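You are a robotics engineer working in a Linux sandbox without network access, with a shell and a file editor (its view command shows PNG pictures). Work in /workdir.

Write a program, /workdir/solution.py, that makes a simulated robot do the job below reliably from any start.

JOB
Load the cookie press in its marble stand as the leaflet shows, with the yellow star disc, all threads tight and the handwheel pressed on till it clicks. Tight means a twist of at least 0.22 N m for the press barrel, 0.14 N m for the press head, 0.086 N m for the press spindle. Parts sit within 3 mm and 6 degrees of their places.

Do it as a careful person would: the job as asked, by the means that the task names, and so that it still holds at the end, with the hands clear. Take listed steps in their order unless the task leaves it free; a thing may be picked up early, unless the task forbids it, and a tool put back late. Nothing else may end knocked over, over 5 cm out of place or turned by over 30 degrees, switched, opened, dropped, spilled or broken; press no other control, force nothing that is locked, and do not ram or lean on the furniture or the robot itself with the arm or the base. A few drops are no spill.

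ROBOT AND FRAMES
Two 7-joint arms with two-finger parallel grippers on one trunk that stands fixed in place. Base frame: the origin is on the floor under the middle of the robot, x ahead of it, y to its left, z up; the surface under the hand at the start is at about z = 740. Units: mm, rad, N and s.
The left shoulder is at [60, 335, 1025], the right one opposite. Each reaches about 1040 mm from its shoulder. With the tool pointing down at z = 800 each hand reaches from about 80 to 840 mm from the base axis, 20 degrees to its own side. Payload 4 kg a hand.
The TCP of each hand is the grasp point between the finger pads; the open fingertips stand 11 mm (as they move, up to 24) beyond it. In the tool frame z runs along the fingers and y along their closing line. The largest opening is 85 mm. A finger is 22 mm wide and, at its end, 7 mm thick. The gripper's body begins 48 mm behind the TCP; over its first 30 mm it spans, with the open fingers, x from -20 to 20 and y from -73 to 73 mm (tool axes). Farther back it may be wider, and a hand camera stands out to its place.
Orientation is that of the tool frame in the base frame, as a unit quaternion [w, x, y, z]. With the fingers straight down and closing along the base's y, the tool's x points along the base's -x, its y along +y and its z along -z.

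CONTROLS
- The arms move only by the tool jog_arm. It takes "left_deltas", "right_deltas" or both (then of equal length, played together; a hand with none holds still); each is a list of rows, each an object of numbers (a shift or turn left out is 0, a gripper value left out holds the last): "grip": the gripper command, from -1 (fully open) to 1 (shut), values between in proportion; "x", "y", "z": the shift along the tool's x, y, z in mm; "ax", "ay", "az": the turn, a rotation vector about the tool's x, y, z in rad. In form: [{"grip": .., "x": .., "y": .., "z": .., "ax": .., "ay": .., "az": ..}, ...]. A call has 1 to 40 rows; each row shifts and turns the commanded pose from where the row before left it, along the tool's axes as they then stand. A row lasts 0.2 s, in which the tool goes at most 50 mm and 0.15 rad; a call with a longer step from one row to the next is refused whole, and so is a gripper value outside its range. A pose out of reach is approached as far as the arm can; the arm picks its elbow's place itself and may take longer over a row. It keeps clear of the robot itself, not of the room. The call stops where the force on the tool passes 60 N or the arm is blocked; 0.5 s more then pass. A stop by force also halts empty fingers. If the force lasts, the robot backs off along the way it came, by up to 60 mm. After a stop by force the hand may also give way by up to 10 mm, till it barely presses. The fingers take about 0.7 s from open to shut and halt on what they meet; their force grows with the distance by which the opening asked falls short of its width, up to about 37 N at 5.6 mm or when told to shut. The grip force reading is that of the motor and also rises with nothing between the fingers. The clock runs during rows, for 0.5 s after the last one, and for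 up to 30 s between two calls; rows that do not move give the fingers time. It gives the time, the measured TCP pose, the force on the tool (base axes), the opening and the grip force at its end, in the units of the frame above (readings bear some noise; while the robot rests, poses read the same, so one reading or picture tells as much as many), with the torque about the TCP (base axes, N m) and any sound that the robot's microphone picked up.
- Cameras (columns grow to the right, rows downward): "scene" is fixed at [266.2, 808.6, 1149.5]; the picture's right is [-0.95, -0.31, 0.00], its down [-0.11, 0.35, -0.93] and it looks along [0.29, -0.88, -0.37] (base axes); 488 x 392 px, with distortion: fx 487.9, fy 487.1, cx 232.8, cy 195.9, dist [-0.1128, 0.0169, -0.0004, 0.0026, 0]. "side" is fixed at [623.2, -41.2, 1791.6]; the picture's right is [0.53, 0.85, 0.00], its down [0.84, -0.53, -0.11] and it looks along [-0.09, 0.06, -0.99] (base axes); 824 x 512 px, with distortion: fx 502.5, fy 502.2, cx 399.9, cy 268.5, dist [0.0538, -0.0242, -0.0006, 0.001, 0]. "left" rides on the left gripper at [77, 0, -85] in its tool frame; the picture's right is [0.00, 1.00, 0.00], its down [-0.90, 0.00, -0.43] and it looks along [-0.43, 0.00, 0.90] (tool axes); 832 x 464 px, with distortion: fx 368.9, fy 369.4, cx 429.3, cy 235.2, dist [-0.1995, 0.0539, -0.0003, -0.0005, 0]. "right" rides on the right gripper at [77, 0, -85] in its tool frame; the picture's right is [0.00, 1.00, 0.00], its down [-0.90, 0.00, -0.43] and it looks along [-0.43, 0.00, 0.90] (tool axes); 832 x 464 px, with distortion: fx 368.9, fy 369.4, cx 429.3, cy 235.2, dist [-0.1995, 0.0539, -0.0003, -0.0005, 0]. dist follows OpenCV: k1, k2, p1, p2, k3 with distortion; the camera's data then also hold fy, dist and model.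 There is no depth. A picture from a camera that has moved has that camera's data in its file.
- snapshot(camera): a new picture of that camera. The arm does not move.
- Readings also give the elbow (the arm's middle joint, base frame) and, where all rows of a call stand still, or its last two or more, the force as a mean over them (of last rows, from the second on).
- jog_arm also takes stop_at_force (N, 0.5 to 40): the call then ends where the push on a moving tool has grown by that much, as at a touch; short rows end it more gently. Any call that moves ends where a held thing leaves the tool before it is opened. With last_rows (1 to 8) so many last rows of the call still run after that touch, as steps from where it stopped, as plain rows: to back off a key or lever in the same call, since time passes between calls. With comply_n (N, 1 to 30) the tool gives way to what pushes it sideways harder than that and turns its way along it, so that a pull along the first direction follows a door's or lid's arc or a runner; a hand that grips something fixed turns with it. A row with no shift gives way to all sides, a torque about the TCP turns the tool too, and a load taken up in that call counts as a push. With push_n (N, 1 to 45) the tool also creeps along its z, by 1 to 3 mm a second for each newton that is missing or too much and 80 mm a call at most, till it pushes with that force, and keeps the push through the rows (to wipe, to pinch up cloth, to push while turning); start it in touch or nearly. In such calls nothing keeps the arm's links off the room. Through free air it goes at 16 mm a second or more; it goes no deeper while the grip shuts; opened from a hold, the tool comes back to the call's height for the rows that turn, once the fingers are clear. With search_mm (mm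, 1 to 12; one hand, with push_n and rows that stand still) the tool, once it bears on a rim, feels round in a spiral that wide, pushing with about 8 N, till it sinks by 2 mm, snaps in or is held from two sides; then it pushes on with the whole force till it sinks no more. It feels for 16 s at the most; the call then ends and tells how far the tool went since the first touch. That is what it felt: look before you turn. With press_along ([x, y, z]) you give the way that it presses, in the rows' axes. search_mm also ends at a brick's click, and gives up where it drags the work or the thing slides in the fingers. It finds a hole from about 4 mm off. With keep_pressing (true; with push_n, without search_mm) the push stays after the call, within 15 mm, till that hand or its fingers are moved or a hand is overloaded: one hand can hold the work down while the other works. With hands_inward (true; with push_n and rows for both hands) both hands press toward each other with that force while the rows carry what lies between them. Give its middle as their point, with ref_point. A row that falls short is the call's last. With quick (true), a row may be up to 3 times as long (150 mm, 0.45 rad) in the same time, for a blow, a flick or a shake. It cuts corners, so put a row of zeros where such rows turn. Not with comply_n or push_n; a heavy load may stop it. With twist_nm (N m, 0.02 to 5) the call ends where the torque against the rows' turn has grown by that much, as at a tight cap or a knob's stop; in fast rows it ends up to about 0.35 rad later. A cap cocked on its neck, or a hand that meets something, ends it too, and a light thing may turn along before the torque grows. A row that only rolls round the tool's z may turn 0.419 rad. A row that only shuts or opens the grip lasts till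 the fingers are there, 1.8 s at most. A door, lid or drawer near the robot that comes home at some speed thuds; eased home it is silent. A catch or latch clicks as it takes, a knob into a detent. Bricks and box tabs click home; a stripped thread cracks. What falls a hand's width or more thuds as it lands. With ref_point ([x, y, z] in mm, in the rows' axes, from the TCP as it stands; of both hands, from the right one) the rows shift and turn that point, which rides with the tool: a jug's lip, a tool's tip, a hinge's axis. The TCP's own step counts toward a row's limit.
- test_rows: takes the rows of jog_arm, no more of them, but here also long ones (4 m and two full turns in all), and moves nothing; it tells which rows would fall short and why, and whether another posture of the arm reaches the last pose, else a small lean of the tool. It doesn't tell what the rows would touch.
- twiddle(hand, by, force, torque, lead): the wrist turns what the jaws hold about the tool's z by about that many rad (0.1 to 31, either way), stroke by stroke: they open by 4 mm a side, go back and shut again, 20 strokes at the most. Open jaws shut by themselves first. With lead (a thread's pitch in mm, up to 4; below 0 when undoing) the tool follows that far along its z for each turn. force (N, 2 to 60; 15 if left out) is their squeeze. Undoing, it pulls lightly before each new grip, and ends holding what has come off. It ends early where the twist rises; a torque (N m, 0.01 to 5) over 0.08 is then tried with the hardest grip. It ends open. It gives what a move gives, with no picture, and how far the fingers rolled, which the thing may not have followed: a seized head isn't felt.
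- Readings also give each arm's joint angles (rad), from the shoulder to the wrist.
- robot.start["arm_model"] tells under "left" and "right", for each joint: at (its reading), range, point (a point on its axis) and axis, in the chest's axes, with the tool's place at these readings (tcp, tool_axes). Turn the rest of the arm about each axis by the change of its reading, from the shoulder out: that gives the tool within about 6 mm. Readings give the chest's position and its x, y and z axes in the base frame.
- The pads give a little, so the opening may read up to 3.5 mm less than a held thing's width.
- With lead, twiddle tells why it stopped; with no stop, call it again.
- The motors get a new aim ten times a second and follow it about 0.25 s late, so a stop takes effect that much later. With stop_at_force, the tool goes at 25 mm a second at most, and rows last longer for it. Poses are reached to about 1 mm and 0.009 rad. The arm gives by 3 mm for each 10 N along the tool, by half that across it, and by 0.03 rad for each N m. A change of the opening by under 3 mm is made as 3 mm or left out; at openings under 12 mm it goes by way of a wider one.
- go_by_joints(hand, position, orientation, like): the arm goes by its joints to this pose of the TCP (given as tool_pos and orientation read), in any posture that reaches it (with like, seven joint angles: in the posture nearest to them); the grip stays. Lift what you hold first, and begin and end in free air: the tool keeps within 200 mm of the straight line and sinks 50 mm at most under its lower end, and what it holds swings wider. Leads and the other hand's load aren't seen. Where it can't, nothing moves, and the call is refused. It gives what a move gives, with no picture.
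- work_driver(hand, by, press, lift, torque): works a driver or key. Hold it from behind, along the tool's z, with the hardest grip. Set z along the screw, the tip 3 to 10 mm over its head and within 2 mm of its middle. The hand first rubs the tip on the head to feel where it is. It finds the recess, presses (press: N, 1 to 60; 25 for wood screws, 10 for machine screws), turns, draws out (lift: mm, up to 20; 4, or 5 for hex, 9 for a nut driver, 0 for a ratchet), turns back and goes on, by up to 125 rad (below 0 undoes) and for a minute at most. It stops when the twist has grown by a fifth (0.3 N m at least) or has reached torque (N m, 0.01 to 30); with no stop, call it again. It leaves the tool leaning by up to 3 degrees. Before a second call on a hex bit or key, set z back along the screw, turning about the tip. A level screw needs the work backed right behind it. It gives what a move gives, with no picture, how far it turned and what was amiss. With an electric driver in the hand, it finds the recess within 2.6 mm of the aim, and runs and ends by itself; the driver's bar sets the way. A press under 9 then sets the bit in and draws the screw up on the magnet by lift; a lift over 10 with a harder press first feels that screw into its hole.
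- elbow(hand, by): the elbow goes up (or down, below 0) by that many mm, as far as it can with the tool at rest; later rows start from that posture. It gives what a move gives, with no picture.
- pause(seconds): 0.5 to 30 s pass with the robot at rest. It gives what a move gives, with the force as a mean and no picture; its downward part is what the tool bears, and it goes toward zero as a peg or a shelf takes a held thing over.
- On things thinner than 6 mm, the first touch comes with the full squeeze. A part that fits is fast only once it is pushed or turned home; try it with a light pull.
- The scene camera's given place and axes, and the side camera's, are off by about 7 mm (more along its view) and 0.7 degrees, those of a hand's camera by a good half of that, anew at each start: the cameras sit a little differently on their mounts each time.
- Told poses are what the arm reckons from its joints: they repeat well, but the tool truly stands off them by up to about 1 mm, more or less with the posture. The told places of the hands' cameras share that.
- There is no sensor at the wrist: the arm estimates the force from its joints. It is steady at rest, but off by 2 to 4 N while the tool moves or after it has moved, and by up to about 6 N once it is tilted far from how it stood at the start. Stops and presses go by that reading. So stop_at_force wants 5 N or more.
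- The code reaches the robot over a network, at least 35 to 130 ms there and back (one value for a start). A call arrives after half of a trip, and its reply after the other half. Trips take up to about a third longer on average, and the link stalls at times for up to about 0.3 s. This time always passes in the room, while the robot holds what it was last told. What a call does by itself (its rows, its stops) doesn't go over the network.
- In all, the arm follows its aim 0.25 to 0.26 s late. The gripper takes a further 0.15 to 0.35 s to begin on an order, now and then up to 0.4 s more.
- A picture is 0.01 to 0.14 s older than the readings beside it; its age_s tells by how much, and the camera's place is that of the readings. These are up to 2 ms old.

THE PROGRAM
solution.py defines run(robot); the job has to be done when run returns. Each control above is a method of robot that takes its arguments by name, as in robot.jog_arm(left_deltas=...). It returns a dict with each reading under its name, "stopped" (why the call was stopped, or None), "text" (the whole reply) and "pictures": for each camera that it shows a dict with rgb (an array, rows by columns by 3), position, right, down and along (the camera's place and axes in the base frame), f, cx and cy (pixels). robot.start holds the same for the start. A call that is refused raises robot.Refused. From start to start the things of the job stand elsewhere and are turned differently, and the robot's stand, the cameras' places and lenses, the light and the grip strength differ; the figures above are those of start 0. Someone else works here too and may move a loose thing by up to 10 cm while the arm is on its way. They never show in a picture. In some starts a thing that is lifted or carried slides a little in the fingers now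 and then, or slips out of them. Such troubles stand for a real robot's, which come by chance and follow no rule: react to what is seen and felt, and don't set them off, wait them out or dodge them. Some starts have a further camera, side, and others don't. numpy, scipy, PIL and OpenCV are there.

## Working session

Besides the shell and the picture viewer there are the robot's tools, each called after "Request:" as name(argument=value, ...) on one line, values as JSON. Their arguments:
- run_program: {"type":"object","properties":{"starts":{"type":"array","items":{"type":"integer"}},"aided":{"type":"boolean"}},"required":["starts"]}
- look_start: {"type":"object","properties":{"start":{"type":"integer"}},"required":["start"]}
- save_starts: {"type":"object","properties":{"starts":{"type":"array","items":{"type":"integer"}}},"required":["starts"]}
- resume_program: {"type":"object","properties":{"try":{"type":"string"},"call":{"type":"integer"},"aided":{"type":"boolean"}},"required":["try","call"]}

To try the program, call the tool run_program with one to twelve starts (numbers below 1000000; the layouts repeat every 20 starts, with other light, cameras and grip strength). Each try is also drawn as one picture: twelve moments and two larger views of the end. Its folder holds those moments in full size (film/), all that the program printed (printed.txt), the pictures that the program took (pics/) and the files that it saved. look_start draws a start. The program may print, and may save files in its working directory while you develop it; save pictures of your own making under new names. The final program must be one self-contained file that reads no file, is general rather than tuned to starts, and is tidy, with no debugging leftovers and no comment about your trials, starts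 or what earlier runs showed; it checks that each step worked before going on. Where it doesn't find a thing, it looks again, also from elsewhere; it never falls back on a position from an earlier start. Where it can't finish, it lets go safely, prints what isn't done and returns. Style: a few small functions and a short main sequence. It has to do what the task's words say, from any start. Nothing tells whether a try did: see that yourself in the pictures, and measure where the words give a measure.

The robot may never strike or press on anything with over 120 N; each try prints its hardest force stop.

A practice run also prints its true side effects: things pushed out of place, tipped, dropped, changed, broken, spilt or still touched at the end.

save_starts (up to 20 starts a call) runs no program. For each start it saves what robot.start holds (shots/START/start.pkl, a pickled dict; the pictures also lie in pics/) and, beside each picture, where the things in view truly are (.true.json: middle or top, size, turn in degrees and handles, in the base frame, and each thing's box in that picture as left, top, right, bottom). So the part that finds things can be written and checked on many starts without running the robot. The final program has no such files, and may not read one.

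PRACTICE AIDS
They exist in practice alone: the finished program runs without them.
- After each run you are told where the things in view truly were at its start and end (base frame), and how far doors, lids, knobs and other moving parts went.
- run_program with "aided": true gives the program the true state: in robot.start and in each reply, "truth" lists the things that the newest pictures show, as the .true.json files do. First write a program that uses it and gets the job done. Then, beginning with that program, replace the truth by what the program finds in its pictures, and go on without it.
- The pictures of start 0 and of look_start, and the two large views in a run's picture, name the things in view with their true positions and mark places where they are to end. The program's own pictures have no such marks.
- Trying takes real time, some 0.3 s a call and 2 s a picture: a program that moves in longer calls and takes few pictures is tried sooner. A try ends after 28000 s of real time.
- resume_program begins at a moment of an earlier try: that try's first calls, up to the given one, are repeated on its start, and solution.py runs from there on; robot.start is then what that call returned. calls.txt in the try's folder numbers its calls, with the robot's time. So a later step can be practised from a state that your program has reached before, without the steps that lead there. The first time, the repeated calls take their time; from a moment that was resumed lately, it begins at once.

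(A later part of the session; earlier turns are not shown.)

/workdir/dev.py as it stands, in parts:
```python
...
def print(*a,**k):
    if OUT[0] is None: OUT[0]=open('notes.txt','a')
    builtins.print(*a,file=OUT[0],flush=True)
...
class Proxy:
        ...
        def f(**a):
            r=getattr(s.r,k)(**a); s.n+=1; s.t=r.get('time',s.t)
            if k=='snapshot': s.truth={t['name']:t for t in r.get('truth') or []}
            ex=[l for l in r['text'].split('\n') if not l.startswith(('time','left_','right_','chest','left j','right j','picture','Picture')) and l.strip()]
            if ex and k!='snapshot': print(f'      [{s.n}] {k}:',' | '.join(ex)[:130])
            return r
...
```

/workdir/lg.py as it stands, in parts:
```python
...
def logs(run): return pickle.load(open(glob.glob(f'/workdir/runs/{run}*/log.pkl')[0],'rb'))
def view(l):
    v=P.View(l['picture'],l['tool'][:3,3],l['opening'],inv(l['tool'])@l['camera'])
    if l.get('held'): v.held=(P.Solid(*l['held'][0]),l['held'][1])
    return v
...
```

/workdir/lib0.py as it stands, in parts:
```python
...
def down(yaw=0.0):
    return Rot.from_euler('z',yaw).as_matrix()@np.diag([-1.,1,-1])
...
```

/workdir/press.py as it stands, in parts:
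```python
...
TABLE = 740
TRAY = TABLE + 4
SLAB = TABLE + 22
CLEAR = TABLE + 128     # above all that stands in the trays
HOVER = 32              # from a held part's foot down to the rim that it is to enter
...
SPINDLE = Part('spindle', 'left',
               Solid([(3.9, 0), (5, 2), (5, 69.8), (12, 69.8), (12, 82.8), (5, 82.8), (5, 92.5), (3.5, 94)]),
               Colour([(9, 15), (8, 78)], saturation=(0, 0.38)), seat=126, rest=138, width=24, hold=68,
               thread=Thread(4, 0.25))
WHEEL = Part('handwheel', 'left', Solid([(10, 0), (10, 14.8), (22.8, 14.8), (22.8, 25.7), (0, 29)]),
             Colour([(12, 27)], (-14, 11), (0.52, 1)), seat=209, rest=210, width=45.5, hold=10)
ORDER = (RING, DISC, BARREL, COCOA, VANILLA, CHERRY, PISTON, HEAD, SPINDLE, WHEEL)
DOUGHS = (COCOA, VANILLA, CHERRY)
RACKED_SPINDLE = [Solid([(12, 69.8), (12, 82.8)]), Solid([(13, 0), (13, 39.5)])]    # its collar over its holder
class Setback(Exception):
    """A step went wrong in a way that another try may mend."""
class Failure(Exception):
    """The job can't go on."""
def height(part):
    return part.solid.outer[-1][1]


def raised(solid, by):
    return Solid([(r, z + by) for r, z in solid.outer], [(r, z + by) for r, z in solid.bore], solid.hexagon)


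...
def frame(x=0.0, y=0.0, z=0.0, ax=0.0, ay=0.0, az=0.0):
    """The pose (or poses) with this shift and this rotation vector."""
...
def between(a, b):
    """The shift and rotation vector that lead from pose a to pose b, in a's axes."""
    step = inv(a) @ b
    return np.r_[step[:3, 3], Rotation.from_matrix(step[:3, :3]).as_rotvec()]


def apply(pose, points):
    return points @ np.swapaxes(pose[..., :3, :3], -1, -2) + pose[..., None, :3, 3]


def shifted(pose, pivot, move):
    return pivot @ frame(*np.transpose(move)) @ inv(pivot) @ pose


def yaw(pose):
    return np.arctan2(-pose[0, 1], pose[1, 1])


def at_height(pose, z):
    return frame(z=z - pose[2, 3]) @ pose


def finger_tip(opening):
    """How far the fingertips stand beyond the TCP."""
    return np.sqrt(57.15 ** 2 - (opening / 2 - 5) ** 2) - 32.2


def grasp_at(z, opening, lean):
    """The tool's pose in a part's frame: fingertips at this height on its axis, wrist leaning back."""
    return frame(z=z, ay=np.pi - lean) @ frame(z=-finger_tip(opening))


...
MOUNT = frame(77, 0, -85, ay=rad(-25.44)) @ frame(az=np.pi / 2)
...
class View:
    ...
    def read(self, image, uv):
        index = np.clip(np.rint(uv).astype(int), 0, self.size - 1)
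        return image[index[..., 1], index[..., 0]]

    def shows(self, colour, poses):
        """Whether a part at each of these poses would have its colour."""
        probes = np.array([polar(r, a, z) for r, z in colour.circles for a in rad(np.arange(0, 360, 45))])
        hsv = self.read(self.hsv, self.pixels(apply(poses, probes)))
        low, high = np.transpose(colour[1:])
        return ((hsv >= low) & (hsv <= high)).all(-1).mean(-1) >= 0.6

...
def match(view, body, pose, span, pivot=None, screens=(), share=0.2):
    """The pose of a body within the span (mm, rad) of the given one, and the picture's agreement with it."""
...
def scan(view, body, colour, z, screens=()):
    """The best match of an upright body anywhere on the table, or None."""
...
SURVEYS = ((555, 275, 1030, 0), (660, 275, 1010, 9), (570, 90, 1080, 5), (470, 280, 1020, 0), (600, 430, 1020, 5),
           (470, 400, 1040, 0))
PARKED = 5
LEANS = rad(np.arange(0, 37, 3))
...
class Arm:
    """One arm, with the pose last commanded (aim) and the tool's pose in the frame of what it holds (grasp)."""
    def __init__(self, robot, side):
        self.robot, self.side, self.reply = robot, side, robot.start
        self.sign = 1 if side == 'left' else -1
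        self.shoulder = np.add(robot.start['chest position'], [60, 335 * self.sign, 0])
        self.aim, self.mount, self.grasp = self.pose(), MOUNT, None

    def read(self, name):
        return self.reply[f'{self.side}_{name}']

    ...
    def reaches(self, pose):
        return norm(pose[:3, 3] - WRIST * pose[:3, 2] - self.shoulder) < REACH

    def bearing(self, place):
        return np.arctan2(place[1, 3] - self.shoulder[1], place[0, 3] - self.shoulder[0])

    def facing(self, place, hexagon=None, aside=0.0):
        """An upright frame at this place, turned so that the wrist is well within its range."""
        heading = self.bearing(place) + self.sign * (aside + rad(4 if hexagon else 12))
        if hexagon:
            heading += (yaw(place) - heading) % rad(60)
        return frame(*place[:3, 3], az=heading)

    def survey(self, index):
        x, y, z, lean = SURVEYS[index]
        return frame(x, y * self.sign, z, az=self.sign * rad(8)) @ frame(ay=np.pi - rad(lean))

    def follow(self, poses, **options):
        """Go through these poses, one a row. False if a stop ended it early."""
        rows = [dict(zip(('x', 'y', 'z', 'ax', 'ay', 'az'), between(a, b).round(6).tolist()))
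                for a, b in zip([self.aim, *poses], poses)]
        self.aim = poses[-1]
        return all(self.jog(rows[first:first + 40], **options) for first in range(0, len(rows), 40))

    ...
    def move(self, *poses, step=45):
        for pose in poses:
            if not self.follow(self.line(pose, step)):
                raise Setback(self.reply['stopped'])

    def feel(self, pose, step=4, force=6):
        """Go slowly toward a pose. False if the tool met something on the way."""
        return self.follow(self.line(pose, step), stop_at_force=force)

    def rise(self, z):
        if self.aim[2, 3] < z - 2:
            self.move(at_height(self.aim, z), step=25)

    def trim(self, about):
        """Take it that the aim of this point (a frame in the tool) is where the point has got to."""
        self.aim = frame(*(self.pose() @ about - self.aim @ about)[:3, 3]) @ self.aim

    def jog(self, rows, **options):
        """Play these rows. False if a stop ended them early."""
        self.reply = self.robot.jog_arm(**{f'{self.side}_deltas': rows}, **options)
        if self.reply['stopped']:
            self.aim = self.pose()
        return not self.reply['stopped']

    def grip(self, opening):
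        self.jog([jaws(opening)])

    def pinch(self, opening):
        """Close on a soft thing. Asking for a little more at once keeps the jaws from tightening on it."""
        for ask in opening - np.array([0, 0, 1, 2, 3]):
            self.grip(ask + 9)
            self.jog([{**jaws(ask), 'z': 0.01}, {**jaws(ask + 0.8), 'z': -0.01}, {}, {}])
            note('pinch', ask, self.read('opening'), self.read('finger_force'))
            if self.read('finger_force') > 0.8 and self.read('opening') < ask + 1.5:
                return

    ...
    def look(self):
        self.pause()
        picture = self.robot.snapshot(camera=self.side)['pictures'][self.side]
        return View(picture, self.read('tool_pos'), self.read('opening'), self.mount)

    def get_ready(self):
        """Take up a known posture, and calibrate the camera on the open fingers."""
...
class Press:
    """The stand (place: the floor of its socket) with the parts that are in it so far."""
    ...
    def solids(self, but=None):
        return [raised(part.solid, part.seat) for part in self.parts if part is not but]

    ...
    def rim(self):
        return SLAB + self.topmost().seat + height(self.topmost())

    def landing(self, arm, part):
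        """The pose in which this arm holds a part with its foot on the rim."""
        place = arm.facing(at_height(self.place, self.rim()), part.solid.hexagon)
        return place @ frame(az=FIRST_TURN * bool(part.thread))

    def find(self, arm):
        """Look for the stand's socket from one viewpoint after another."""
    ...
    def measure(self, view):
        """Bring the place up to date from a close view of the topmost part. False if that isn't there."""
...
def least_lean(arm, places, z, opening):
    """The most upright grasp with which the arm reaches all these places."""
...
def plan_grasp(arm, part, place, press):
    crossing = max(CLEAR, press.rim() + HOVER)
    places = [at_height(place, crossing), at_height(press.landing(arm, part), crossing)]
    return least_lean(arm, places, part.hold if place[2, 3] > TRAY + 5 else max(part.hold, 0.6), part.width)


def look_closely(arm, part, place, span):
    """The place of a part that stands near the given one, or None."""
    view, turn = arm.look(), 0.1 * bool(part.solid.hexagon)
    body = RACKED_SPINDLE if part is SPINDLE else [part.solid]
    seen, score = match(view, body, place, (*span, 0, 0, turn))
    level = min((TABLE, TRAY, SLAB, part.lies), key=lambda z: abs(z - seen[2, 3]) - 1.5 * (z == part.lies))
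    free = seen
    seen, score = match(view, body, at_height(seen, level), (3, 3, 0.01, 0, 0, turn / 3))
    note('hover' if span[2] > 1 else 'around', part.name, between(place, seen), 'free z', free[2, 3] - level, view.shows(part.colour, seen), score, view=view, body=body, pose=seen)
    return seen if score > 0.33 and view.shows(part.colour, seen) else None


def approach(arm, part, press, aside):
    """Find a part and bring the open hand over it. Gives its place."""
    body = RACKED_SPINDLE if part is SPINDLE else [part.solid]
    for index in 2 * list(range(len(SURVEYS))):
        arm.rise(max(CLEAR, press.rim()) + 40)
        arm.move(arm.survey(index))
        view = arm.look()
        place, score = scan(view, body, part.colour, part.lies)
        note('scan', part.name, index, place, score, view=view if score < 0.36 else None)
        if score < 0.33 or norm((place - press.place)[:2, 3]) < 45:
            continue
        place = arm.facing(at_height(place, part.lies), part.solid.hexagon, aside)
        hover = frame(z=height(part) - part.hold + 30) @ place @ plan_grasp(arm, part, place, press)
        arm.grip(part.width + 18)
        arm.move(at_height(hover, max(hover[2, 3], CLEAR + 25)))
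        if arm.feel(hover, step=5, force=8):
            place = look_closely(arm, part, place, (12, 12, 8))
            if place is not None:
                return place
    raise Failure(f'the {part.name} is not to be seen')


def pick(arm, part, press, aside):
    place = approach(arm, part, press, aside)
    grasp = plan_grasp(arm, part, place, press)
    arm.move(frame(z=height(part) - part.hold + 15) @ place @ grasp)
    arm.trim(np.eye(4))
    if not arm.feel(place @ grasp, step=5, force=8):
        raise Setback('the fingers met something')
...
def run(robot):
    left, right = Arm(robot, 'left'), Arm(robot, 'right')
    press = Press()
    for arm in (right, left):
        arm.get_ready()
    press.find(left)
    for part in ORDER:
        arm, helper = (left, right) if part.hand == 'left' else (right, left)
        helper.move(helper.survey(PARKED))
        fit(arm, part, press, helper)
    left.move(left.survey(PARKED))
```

```bash
cd /workdir; cat dv.py; python3 lg.py 016_start7 434 438 445 448 455 710 714 721 724 565 576 701
```

```text
import pickle,glob,json,cv2,numpy as np
np.set_printoptions(precision=2,suppress=True,linewidth=200)
def start(s): return pickle.load(open(f'/workdir/shots/{s}/start.pkl','rb'))
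def truth(s):
    T={}
    for f in glob.glob(f'/workdir/shots/{s}/pics/*.true.json'):
        for t in json.load(open(f))['things']: T[t['name']]=t
    return T
def load(a):
    r,n=a.split('/'); return pickle.load(open(glob.glob(f'/workdir/runs/{r}*/{n}.pkl')[0],'rb'))
def draw(v,uv,uv2=None,sc=4,pad=14,txt=None,box=None):
    B=uv if box is None else box
    x0,y0=np.maximum(B.min(0)-pad,0).astype(int); x1,y1=(B.max(0)+pad).astype(int)
    im=v.lens['rgb'][:,:,::-1].astype(float); im=np.clip(255*(im/np.percentile(im,99.5))**.8,0,255).astype(np.uint8)[y0:y1,x0:x1]
    if im.size==0: return np.zeros((10,10,3),np.uint8)
    if sc is None or sc>30: sc=(sc or 480)/max(im.shape[:2])
    im=cv2.resize(im,None,fx=sc,fy=sc,interpolation=cv2.INTER_CUBIC)
    for U,c in((uv,(0,255,0)),(uv2,(255,0,255))):
        if U is not None:
            for u in U: cv2.circle(im,tuple(np.round((u-[x0,y0]+.5)*sc-.5).astype(int)),1,c,-1)
    if txt: cv2.putText(im,txt,(3,16),0,.55,(0,255,255),2)
    return im
def tile(ims,name,cols=4,size=480):
    out=[]
    for im in ims:
        f=size/max(im.shape[:2])
        if abs(f-1)>.02: im=cv2.resize(im,None,fx=f,fy=f,interpolation=cv2.INTER_AREA)
        o=np.zeros((size,size,3),np.uint8); im=im[:size,:size]; o[:im.shape[0],:im.shape[1]]=im; out.append(o)
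    while len(out)%cols: out.append(out[0]*0)
    cv2.imwrite('/workdir/tmp/'+name+'.png',np.vstack([np.hstack(out[i:i+cols]) for i in range(0,len(out),cols)]))
```

View /workdir/tmp/lg.png

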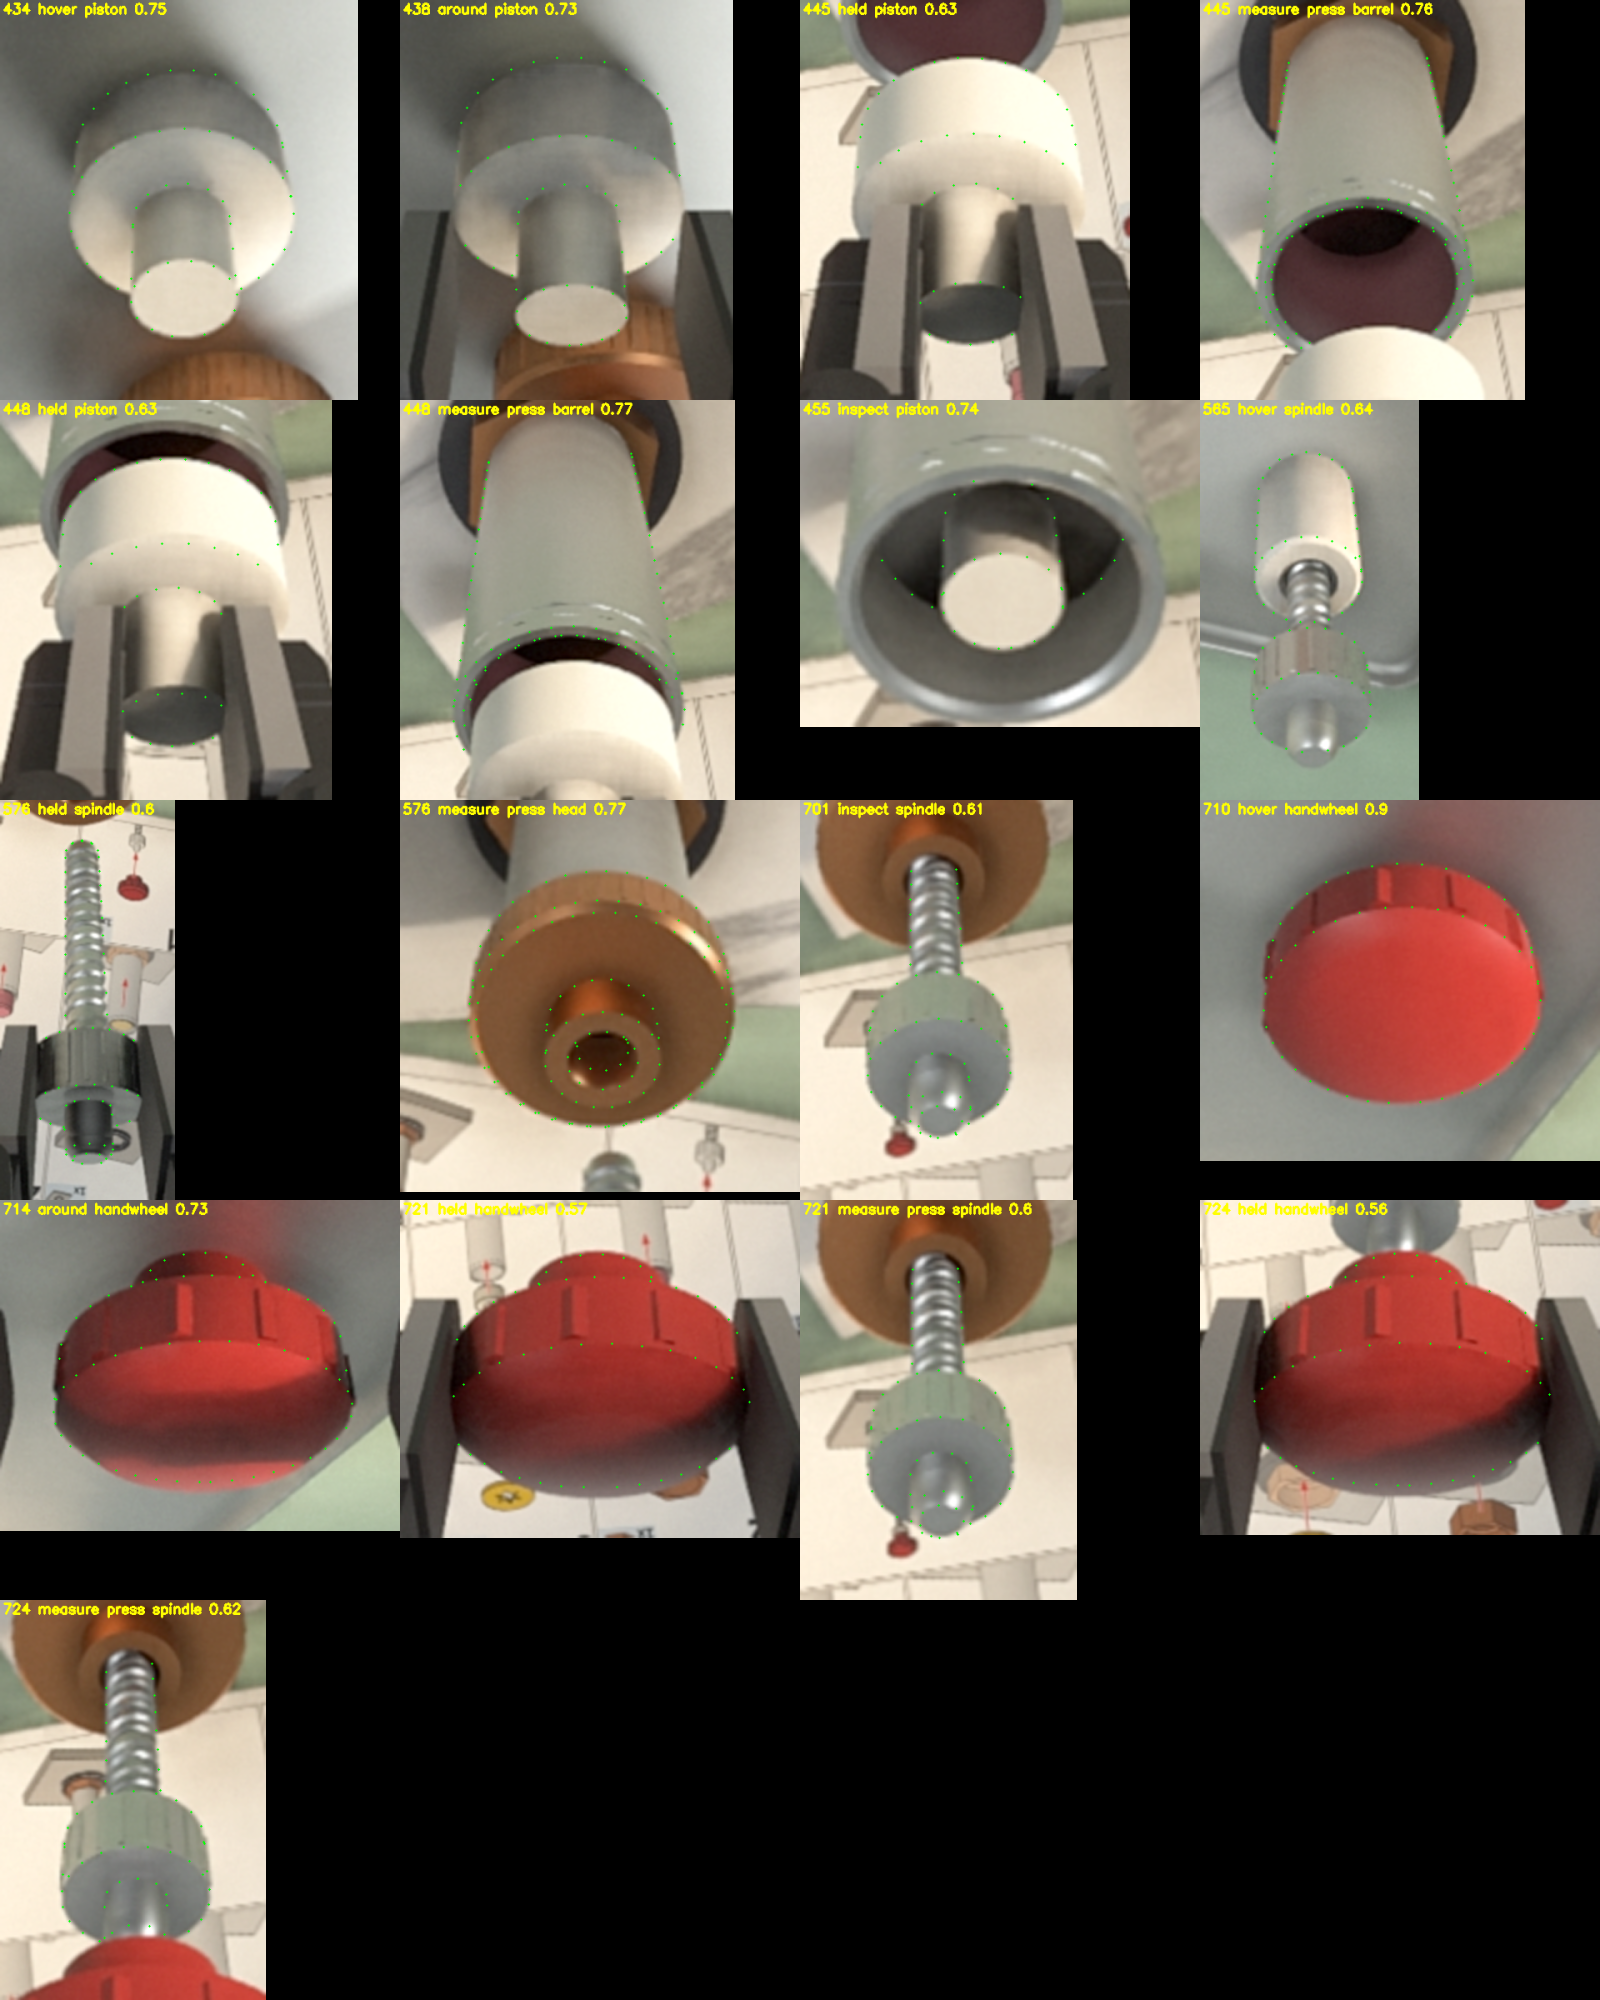

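```bash
cd /workdir; cat > t_held.py <<'EOF'
import sys,re,numpy as np,lg,press as P,glob
from numpy.linalg import inv
parts={p.name:p for p in P.ORDER}
for run in sys.argv[1:]:
    notes=open(glob.glob(f'runs/{run}*/notes.txt')[0]).read().split('\n'); last=None
    for l in lg.logs(run):
        if not l['tag'].startswith('held'): 
            if l['tag'].startswith('around'): last=None
            continue
        part=parts[l['tag'][5:]]; v=lg.view(l); v.held=None
        if last is None:
            ln=[x for x in notes if f"[{l['n']}] held" in x][0]
            b=np.array([float(x) for x in re.findall(r'-?\d+\.\d+',ln.split('held')[1])][:6]); b[3:]=np.radians(b[3:])
            last=inv(v.tool)@l['pose']@inv(P.frame(*b))
        ex=v.tool@last
        pivot=v.tool@P.frame(z=P.finger_tip(part.width)-6); pivot=P.frame(*(pivot-ex)[:3,3])@ex
        out=[]
        for span in ((1.5,1,.02,.001,.001,0),(.05,1,9,.001,.1,0),(3,1,9,.005,.1,0)):
            p,s=P.match(v,[part.solid],ex,span,pivot); b=P.between(ex,p)
            out.append('x%5.2f z%5.2f t%5.2f s%.2f'%(b[0],b[2],np.degrees(b[4]),s))
        print(run[-6:],l['n'],'%-14s'%part.name,' | '.join(out))
EOF
python3 t_held.py 016_start7 016_start4
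```

```text
start7 31 nose ring      x 0.04 z-0.00 t 0.01 s0.78 | x-0.04 z 0.02 t 0.13 s0.78 | x 0.20 z-0.15 t 0.04 s0.76
start7 34 nose ring      x 0.03 z-0.00 t 0.02 s0.75 | x-0.10 z 0.02 t 0.30 s0.75 | x 0.00 z-0.06 t 0.26 s0.75
start7 62 star disc      x-0.09 z-0.00 t 0.02 s0.75 | x-0.02 z-0.12 t 0.28 s0.76 | x-0.00 z-0.14 t 0.26 s0.76
start7 65 star disc      x-0.09 z-0.00 t 0.01 s0.80 | x-0.00 z-0.10 t 0.05 s0.80 | x-0.01 z-0.10 t 0.06 s0.80
start7 100 barrel         x 0.43 z-0.00 t 0.03 s0.77 | x-0.21 z 0.20 t 0.14 s0.77 | x 0.02 z-0.06 t 0.28 s0.77
start7 103 barrel         x 0.48 z 0.00 t 0.02 s0.79 | x-0.21 z 0.21 t 0.14 s0.78 | x 0.04 z-0.02 t 0.25 s0.79
start7 202 cocoa dough    x 0.02 z-0.00 t-0.00 s0.43 | x 0.02 z-0.01 t-0.06 s0.43 | x 2.89 z-2.08 t-0.26 s0.51
start7 205 cocoa dough    x-0.03 z-0.00 t 0.00 s0.43 | x-0.05 z-0.05 t 0.16 s0.42 | x 1.20 z-1.17 t 0.51 s0.46
start7 242 vanilla dough  x 1.41 z 0.00 t-0.00 s0.02 | x 1.46 z 6.27 t-4.18 s0.06 | x 2.37 z 9.62 t-2.80 s0.09
start7 264 vanilla dough  x-0.05 z-0.00 t-0.00 s0.40 | x 0.00 z-0.05 t-0.00 s0.41 | x 4.89 z-3.24 t-1.27 s0.49
start7 267 vanilla dough  x 0.03 z-0.00 t 0.01 s0.47 | x-0.23 z-0.10 t 0.66 s0.49 | x 2.88 z-2.16 t-0.32 s0.56
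start7 340 cherry dough   x 0.08 z-0.00 t 0.01 s0.46 | x 0.00 z-0.00 t-0.00 s0.47 | x 3.20 z-2.09 t-0.73 s0.54
start7 343 cherry dough   x 0.06 z-0.00 t 0.00 s0.50 | x-0.20 z-0.01 t 0.58 s0.49 | x 1.49 z-1.23 t 0.18 s0.53
start7 445 piston         x 0.18 z-0.00 t-0.01 s0.62 | x 1.05 z 0.25 t-2.04 s0.64 | x 1.33 z-1.86 t 4.16 s0.62
start7 448 piston         x 0.41 z-0.00 t-0.01 s0.71 | x 0.85 z 0.21 t-1.65 s0.69 | x 1.28 z-0.53 t-0.97 s0.71
start7 475 head           x-0.14 z 0.00 t 0.00 s0.48 | x-0.61 z-0.76 t 3.07 s0.71 | x-0.51 z-0.80 t 3.01 s0.72
start7 478 head           x-0.11 z-0.00 t 0.00 s0.49 | x-0.62 z-0.76 t 3.10 s0.73 | x-0.49 z-0.81 t 3.01 s0.74
start7 576 spindle        x-1.54 z-0.00 t 0.01 s0.28 | x 0.01 z-2.27 t-0.01 s0.59 | x 0.36 z-2.62 t 0.25 s0.60
start7 579 spindle        x-1.79 z 0.00 t 0.01 s0.27 | x-0.29 z-2.29 t 0.23 s0.59 | x 0.05 z-2.59 t 0.43 s0.59
start7 721 handwheel      x 0.19 z-0.00 t 0.00 s0.55 | x-0.41 z-0.44 t 1.46 s0.55 | x 0.72 z-0.50 t 0.14 s0.57
start7 724 handwheel      x 0.15 z-0.00 t 0.00 s0.56 | x-0.17 z-0.13 t 0.62 s0.55 | x 0.55 z-0.47 t 0.28 s0.56
start4 31 nose ring      x-0.03 z-0.00 t 0.02 s0.65 | x-0.19 z-0.22 t 0.61 s0.67 | x 0.22 z-0.69 t 0.37 s0.69
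start4 34 nose ring      x-0.12 z-0.00 t 0.02 s0.63 | x-0.18 z-0.24 t 0.57 s0.65 | x 0.24 z-0.71 t 0.36 s0.67
start4 62 star disc      x-0.15 z-0.00 t 0.01 s0.79 | x-0.03 z-0.29 t 0.39 s0.80 | x-0.12 z-0.16 t 0.55 s0.80
start4 65 star disc      x-0.21 z-0.00 t 0.01 s0.79 | x 0.55 z-2.56 t-6.49 s0.77 | x-0.20 z-1.42 t-5.21 s0.74
start4 95 barrel         x-0.19 z-0.00 t-0.01 s0.65 | x-0.27 z-0.64 t 0.19 s0.71 | x 0.21 z-1.13 t 0.21 s0.74
start4 98 barrel         x-0.14 z-0.00 t-0.01 s0.66 | x-1.21 z-0.85 t 0.77 s0.73 | x 0.26 z-1.30 t 0.24 s0.77
start4 149 cocoa dough    x 0.37 z-0.00 t 0.00 s0.48 | x-0.01 z 0.44 t 0.06 s0.46 | x 2.68 z-2.69 t-0.74 s0.60
start4 152 cocoa dough    x 0.36 z-0.00 t 0.00 s0.50 | x-0.15 z 0.34 t 0.49 s0.47 | x 1.42 z-1.47 t 0.04 s0.55
start4 180 vanilla dough  x-0.37 z-0.00 t-0.00 s0.50 | x-0.06 z-0.66 t 0.17 s0.51 | x 1.98 z-2.55 t-1.12 s0.57
start4 183 vanilla dough  x-0.27 z-0.00 t 0.01 s0.53 | x-0.10 z-0.71 t 0.31 s0.57 | x 0.26 z-0.95 t 0.40 s0.58
start4 286 cherry dough   x-0.11 z 0.00 t 0.00 s0.09 | x 2.23 z 4.06 t-6.44 s0.09 | x 4.26 z 8.42 t-2.35 s0.09
```

```bash
cd /workdir; cp press.py press_v2.py; python3 - <<'EOF'
s=open('press.py').read()
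def rep(a,b):
    global s
    assert s.count(a)==1,(s.count(a),a)
    s=s.replace(a,b)
rep('''    """The tool's pose in a part's frame: fingertips at this height on its axis, wrist leaning back."""
    return frame(z=z, ay=np.pi - lean) @ frame(z=-finger_tip(opening))
''','''    """The tool's pose in a part's frame: fingertips at this height, pads on its axis, wrist leaning back."""
    return frame(z=z + 7, ay=np.pi - lean) @ frame(z=7 / np.cos(lean) - finger_tip(opening))
''')
rep("width=24, hold=68,","width=24, hold=71,")
rep('''        self.aim, self.mount, self.grasp = self.pose(), MOUNT, None
''','''        self.aim, self.mount, self.grasp, self.source, self.heard = self.pose(), MOUNT, None, None, ''
''')
rep('''        if self.reply['stopped']:
            self.aim = self.pose()
''','''        self.heard += self.reply['text'].partition('heard:')[2]
        if self.reply['stopped']:
            self.aim = self.pose()
''')
rep('''    def pinch(self, opening):''','''    def push_down(self, force, **options):
        """Press straight down with this force."""
        self.jog([{}] * 8, push_n=force, press_along=(-self.aim[2, :3]).tolist(), **options)
        self.aim = self.pose()

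    def pinch(self, opening):''')
i=s.index("def look_closely"); 
s=s[:i]+'''def look_closely(arm, part, place, span):
    """The place of a part that stands near the given one, and the picture."""
    view, turn = arm.look(), 0.1 * bool(part.solid.hexagon)
    seen, score = match(view, standing(part), place, (*span, 0, 0, turn))
    level = min((TABLE, TRAY, SLAB, part.lies), key=lambda z: abs(z - seen[2, 3]) - 1.5 * (z == part.lies))
    free = seen
    seen, score = match(view, standing(part), at_height(seen, level), (3, 3, 0.01, 0, 0, turn / 3))
    note('hover' if span[2] > 1 else 'around', part.name, between(place, seen), 'free z', free[2, 3] - level, view.shows(part.colour, seen), score, view=view, body=standing(part), pose=seen, truth=part.name)
    return seen if score > 0.33 else None, view


def approach(arm, part, press, aside):
    """Find a part and bring the open hand over it. Gives its place."""
    for turn, index in enumerate(2 * list(range(len(SURVEYS)))):
        arm.rise(max(CLEAR, press.rim()) + 40)
        arm.move(arm.survey(index))
        view = arm.look()
        place, score = scan(view, standing(part), part.colour, part.lies)
        note('scan', part.name, index, place, score, view=view if score < 0.55 else None)
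        if score < max(0.55 - 0.06 * turn, 0.33) or norm((place - press.place)[:2, 3]) < 45:
            continue
        place = arm.facing(at_height(place, part.lies), part.solid.hexagon, aside)
        hover = frame(z=height(part) - part.hold + 30) @ place @ plan_grasp(arm, part, place, press)
        arm.grip(part.width + 18)
        arm.move(at_height(hover, max(hover[2, 3], CLEAR + 25)))
        if arm.feel(hover, step=5, force=8):
            place, view = look_closely(arm, part, place, (12, 12, 13))
            if place is not None and view.shows(part.colour, place):
                return place
    raise Failure(f'the {part.name} is not to be seen')


def pick(arm, part, press, aside):
    place = approach(arm, part, press, aside)
    grasp = plan_grasp(arm, part, place, press)
    arm.move(frame(z=height(part) - part.hold + 15) @ place @ grasp)
    arm.trim(np.eye(4))
    if not arm.feel(place @ grasp, step=5, force=8):
        raise Setback('the fingers met something')
    place, _ = look_closely(arm, part, place, (3, 3, 0.01))
    if place is None:
        raise Setback('it is no longer between the fingers')
    if part in DOUGHS:
        arm.pinch(part.ask)
    else:
        if part.ask:
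            arm.grip(part.width + 4)
        arm.grip(part.ask)
    note('gripped', part.name, arm.read('opening'), arm.read('finger_force'), between(grasp, inv(place) @ arm.pose()))
    if not -6 < arm.read('opening') - part.width < 2:
        raise Setback('the fingers missed it')
    arm.source, arm.grasp = place, inv(place) @ arm.pose()
    arm.grasp[1, 3] = 0
    arm.move(frame(z=42 if part is SPINDLE else 15) @ arm.aim, step=8)
    note('lifted', arm.read('opening'), arm.read('finger_force'))
    arm.rise(max(CLEAR, press.rim() + HOVER) + arm.grasp[2, 3])
    note('risen', arm.read('opening'), arm.read('finger_force'))


def measure_held(arm, part):
    """Look how the part sits in the fingers, and give the picture. It has slid only if that fits clearly better."""
    view = arm.look()
    expected, pads = view.tool @ inv(arm.grasp), view.tool @ frame(z=finger_tip(part.width) - 7)
    pivot, turn = frame(*(pads - expected)[:3, 3]) @ expected, 0.03 * bool(part.solid.hexagon)
    spans = [(1.5, 1, 0.02, 0, 0, turn), (0.05, 1, 10, 0, 0.2, turn), (4, 1, 10, 0, 0.12, turn)]
    fits = [match(view, [part.solid], expected, span, pivot) for span in spans[:2 if part in DOUGHS else 3]]
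    pose, score = fits[np.argmax([score - 0.06 * rank for rank, (_, score) in enumerate(fits)])]
    note('held', part.name, between(expected, pose), [round(float(f[1]), 2) for f in fits], score, view=view, body=[part.solid], pose=pose, truth=part.name)
    if score < 0.25:
        arm.grasp = None
        raise Setback('it is not in the fingers')
    arm.grasp, view.held = inv(pose) @ view.tool, (part.solid, pose)
    return view


# ------------------------------------------------------------------ fitting

FIRST_TURN = rad(25)
HOME = 2.5      # how far from its seat a part may seem to be when it is home


def carry(arm, part, press):
    """Bring the held part just over the press, upright and in line with it. Gives its pose there."""
    def over(gap):
        return frame(z=gap) @ press.landing(arm, part)

    arm.move(at_height(over(0), max(CLEAR, press.rim() + HOVER)) @ arm.grasp, over(HOVER) @ arm.grasp, step=35)
    if not press.measure(measure_held(arm, part)):
        press.place = None
        raise Setback('the press is not where it was')
    arm.move(over(7) @ arm.grasp, step=8)
    press.measure(measure_held(arm, part))
    arm.trim(inv(arm.grasp))
    return over(2)


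def set_on(arm, part, press):
    """Lower the held part till it rests on the press, or till the fingers are just over the rim."""
    over = carry(arm, part, press)
    if part.rest is None:
        tips = apply(arm.grasp, np.array([[x, 0, finger_tip(part.width)] for x in (-9, 9)]))
        goal = expected = press.rim() + 0.7 - tips[:, 2].min()
    else:
        expected = SLAB + part.rest
        goal = expected - 5
    arm.move(over @ arm.grasp, step=2)
    arm.feel(at_height(over, goal) @ arm.grasp, step=1.5)
    foot = arm.pose() @ inv(arm.grasp)
    note('set on', part.name, between(at_height(over, expected), foot), arm.read('wrist_force'), bool(arm.reply['stopped']))
    if foot[2, 3] > expected + HOME and part.rest is not None:
        arm.push_down(8, search_mm=4)
        foot = arm.pose() @ inv(arm.grasp)
        note('searched', part.name, between(at_height(over, expected), foot), arm.read('wrist_force'), arm.reply['text'][-200:])
    if abs(foot[2, 3] - expected) > HOME:
        raise Setback('it did not go in')


def swing(arm, press, end, angle=0.0, gap=0.0, step=0.14, **options):
    """Screw the tool about the press's axis till it is this angle and gap short of the end. False if stopped."""
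    now = short_of(end, arm.aim), (arm.aim - end)[2, 3]
    way = np.linspace(now, (angle, gap), int(abs(angle - now[0]) / step) + 2)[1:]
    return arm.follow([shifted(end, press.place, (0, 0, z, 0, 0, a)) for a, z in way], **options)


def short_of(end, tool):
    return (yaw(tool) - yaw(end) + rad(45)) % (2 * np.pi) - rad(45)


def widest_stroke(arm, part, press):
    """The tool's pose at the end of a stroke on the seated part, and the angle that the arm can sweep up to it."""
    end = frame(*press.place[:2, 3], SLAB + part.seat, az=arm.bearing(press.place) + rad(5))
    strokes = []
    for lean in LEANS[:-2]:
        grasp = grasp_at(part.hold - 3, part.width, lean)
        top = frame(z=part.rest - part.seat) @ end
        reached = itertools.takewhile(lambda a: arm.reaches(top @ frame(az=a) @ grasp), rad(np.arange(0, 271, 5)))
        strokes.append((max(reached, default=0), -lean, end @ grasp))
    sweep, _, tool = max(strokes, key=lambda stroke: stroke[:2])
    return tool, max(sweep, rad(30))


def screw_home(arm, part, press, gap):
    """Run a part down by the gap with a light grip, which slips at the end, and tighten it. True if it is tight."""
    end, sweep = widest_stroke(arm, part, press)
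    note('stroke', np.degrees(sweep), end[2, 2])
    arm.grip(part.width + 9)
    arm.move(frame(z=gap) @ end, step=5)
    arm.trim(np.eye(4))
    arm.move(frame(z=gap) @ end, step=5)
    per_rad = part.thread.pitch / (2 * np.pi)
    total = gap / per_rad + rad(20)
    count = int(total / sweep) + 1
    for _ in range(count):
        swing(arm, press, end, total / count, gap)
        arm.grip(part.width - 3)
        gap = max(gap - per_rad * total / count, 0)
        swing(arm, press, end, 0, gap)
        note('turned', gap, arm.read('opening'), arm.read('finger_force'), arm.read('wrist_force'), arm.read('moment')[2], arm.read('joint angles')[6], arm.reply['stopped'])
        arm.grip(part.width + 9)
    return tighten(arm, part, press, end)


def tighten(arm, part, press, end):
    """Turn slowly with a hard grip. True once the part has borne its proof twist twice running, without turning."""
    borne = 0
    for _ in range(9):
        swing(arm, press, end, rad(35))
        swing(arm, press, end, rad(30))
        arm.grip(0)
        before, m0 = arm.pose(), arm.read('moment')[2]
        stopped = not swing(arm, press, end, step=0.02, twist_nm=part.thread.proof)
        firm = stopped and arm.read('opening') > part.width - 3 and short_of(end, arm.pose()) > rad(22)
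        note('proof', part.name, stopped, firm, np.degrees(yaw(arm.pose()) - yaw(before)), m0, arm.read('moment')[2], arm.read('opening'), arm.read('finger_force'), arm.read('wrist_force'))
        arm.grip(part.width + 9)
        borne = borne + 1 if firm else 0
        if borne == 2:
            return True
    return False


def start_thread(arm, part, press):
    """Give the held part its first turn. Gives the gap that is left."""
    angle = FIRST_TURN + rad(7)
    drop = angle * part.thread.pitch / (2 * np.pi)
    swing(arm, press, shifted(arm.aim, press.place, (0, 0, -drop, 0, 0, -angle)))
    return part.rest - part.seat - drop


def click_home(arm):
    """Push the held part down, harder and harder, till it clicks."""
    arm.heard = ''
    for force in (15, 25, 35, 45, 45):
        arm.push_down(force)
        note('press', arm.pose()[:3, 3], arm.read('wrist_force'), arm.heard)
        if 'snap' in arm.heard or 'click' in arm.heard:
            return arm.push_down(1)
    arm.push_down(1)
    raise Setback('it did not click')


def tamp(arm, part, press, gap):
    """Nudge a part that has stuck on its way down with the shut fingers."""
    seat = arm.facing(frame(z=part.seat + height(part)) @ press.place)
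    tips = seat @ least_lean(arm, [seat, at_height(seat, press.rim() + HOVER)], 1, 0)
    arm.grip(0)
    arm.move(at_height(tips, press.rim() + 40))
    arm.feel(at_height(tips, max(tips[2, 3], press.rim() + 5)), step=2, force=5)


def inspect(arm, part, press):
    """Back off and look at the part in the press. Gives how far it stands over its seat, or None if it isn't there."""
    top = max(press.rim(), SLAB + part.seat + height(part))
    over = arm.facing(at_height(press.place, top))
    arm.move(frame(z=top + 12 - (arm.aim @ frame(z=finger_tip(part.width)))[2, 3]) @ arm.aim, step=10)
    arm.move(over @ least_lean(arm, [over], 40, part.width))
    view, seat = arm.look(), frame(z=part.seat) @ press.place
    screens = [raised(solid, -part.seat) for solid in press.solids()]
    if part in DOUGHS:
        mouth = at_height(seat, top - 10)
        pose, score = match(view, [part.solid], mouth, (3, 3, 13, 0, 0, 0), None,
                            [raised(solid, part.seat + SLAB - mouth[2, 3]) for solid in screens])
        note('inspect', part.name, between(mouth, pose), view.shows(part.colour, pose), score, view=view, body=[part.solid], pose=pose, truth=part.name)
        return (pose - seat)[2, 3] if score > 0.55 and view.shows(part.colour, pose) else 0.0
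    span = (3, 3, 13, 0.02, 0.02, 0.06 * bool(part.solid.hexagon))
    pose, score = match(view, [part.solid], seat, span, frame(z=height(part)) @ seat, screens)
    note('inspect', part.name, between(seat, pose), score, view=view, body=[part.solid], pose=pose, screens=screens, truth=part.name)
    return (pose - seat)[2, 3] if score > 0.35 else None


def bring(arm, part, press, helper, aside):
    """Fetch a part, set it on the press and let go of it. Gives the gap that is left to screw down."""
    if press.place is None:
        press.find(helper)
        helper.move(helper.survey(PARKED))
    if arm.grasp is None:
        pick(arm, part, press, aside)
    set_on(arm, part, press)
    gap = start_thread(arm, part, press) if part.thread else 0.0
    if part is WHEEL:
        click_home(arm)
    arm.grip(part.width + 9)
    arm.grasp = None
    return gap


def fit(arm, part, press, helper):
    """Get one part home, trying again after a setback."""
    gap = None
    for aside in rad([0, 0, 45, 90, 0, 0, 45, 90, 0, 0]):
        try:
            if gap is None:
                gap = bring(arm, part, press, helper, aside)
            elif not part.thread and gap > HOME:
                tamp(arm, part, press, gap)
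            tight = not part.thread or screw_home(arm, part, press, max(gap, 0))
            gap = inspect(arm, part, press)
            if gap is None or abs(gap) > HOME or not tight:
                raise Setback('it is not home')
            return press.parts.append(part)
        except Setback as setback:
            print(f'{part.name}: {setback}')
            if arm.grasp is None or 'left the tool' in str(setback):
                arm.grasp = None
                arm.grip(part.width + 18)
            arm.feel(frame(z=40) @ arm.aim, force=15)
    raise Failure(f'the {part.name} could not be fitted')


def withdraw(arm):
    """Put back what the hand holds, and take the hand clear."""
    arm.feel(at_height(arm.aim, max(arm.aim[2, 3], 1050)), force=15)
    if arm.grasp is not None:
        tool = arm.source @ arm.grasp
        arm.feel(at_height(tool, arm.aim[2, 3]), force=15)
        arm.feel(tool)
        arm.grip(arm.read('opening') + 15)
        arm.feel(at_height(arm.aim, 1020), force=15)
    arm.feel(arm.survey(PARKED), force=15)


def note(*args, **kwargs):
    pass


def run(robot):
    left, right = Arm(robot, 'left'), Arm(robot, 'right')
    press = Press()
    try:
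        for arm in (right, left):
            arm.get_ready()
        for part in ORDER:
            arm, helper = (left, right) if part.hand == 'left' else (right, left)
            helper.move(helper.survey(PARKED))
            fit(arm, part, press, helper)
    except (Failure, Setback, robot.Refused) as trouble:
        print(f'Stopped: {trouble}. Not done: {", ".join(p.name for p in ORDER if p not in press.parts)}.')
    for arm in (left, right):
        withdraw(arm)
'''
rep('''def raised(solid, by):''','''def standing(part):
    """What shows of a part that waits in its tray."""
    return RACKED_SPINDLE if part is SPINDLE else [part.solid]


def raised(solid, by):''')
rep('''            arm.get_ready()
        for part in ORDER:''','''            arm.get_ready()
        press.find(left)
        for part in ORDER:''')
open('press.py','w').write(s)
EOF
python3 -c "import press"; cat > solution.py <<'EOF'
import sys; sys.path.insert(0,'/workdir')
import dev
def run(robot): dev.run(robot)
EOF
grep -n "def rise" -A4 press.py; nproc
```

```text
396:    def rise(self, z):
397-        if self.aim[2, 3] < z - 2:
398-            self.move(at_height(self.aim, z), step=25)
399-
400-    def trim(self, about):
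2
```

```bash
cd /workdir; python3 - <<'EOF'
s=open('press.py').read()
a='''        arm.push_down(8, search_mm=4)
'''
assert a in s
s=s.replace(a,a+'''        note('search', arm.reply['text'][-200:])
        arm.push_down(2)
''').replace(", arm.read('wrist_force'), arm.reply['text'][-200:])",", arm.read('wrist_force'))")
open('press.py','w').write(s)
EOF
python3 -c "import press"
```

```text
(no output)
```

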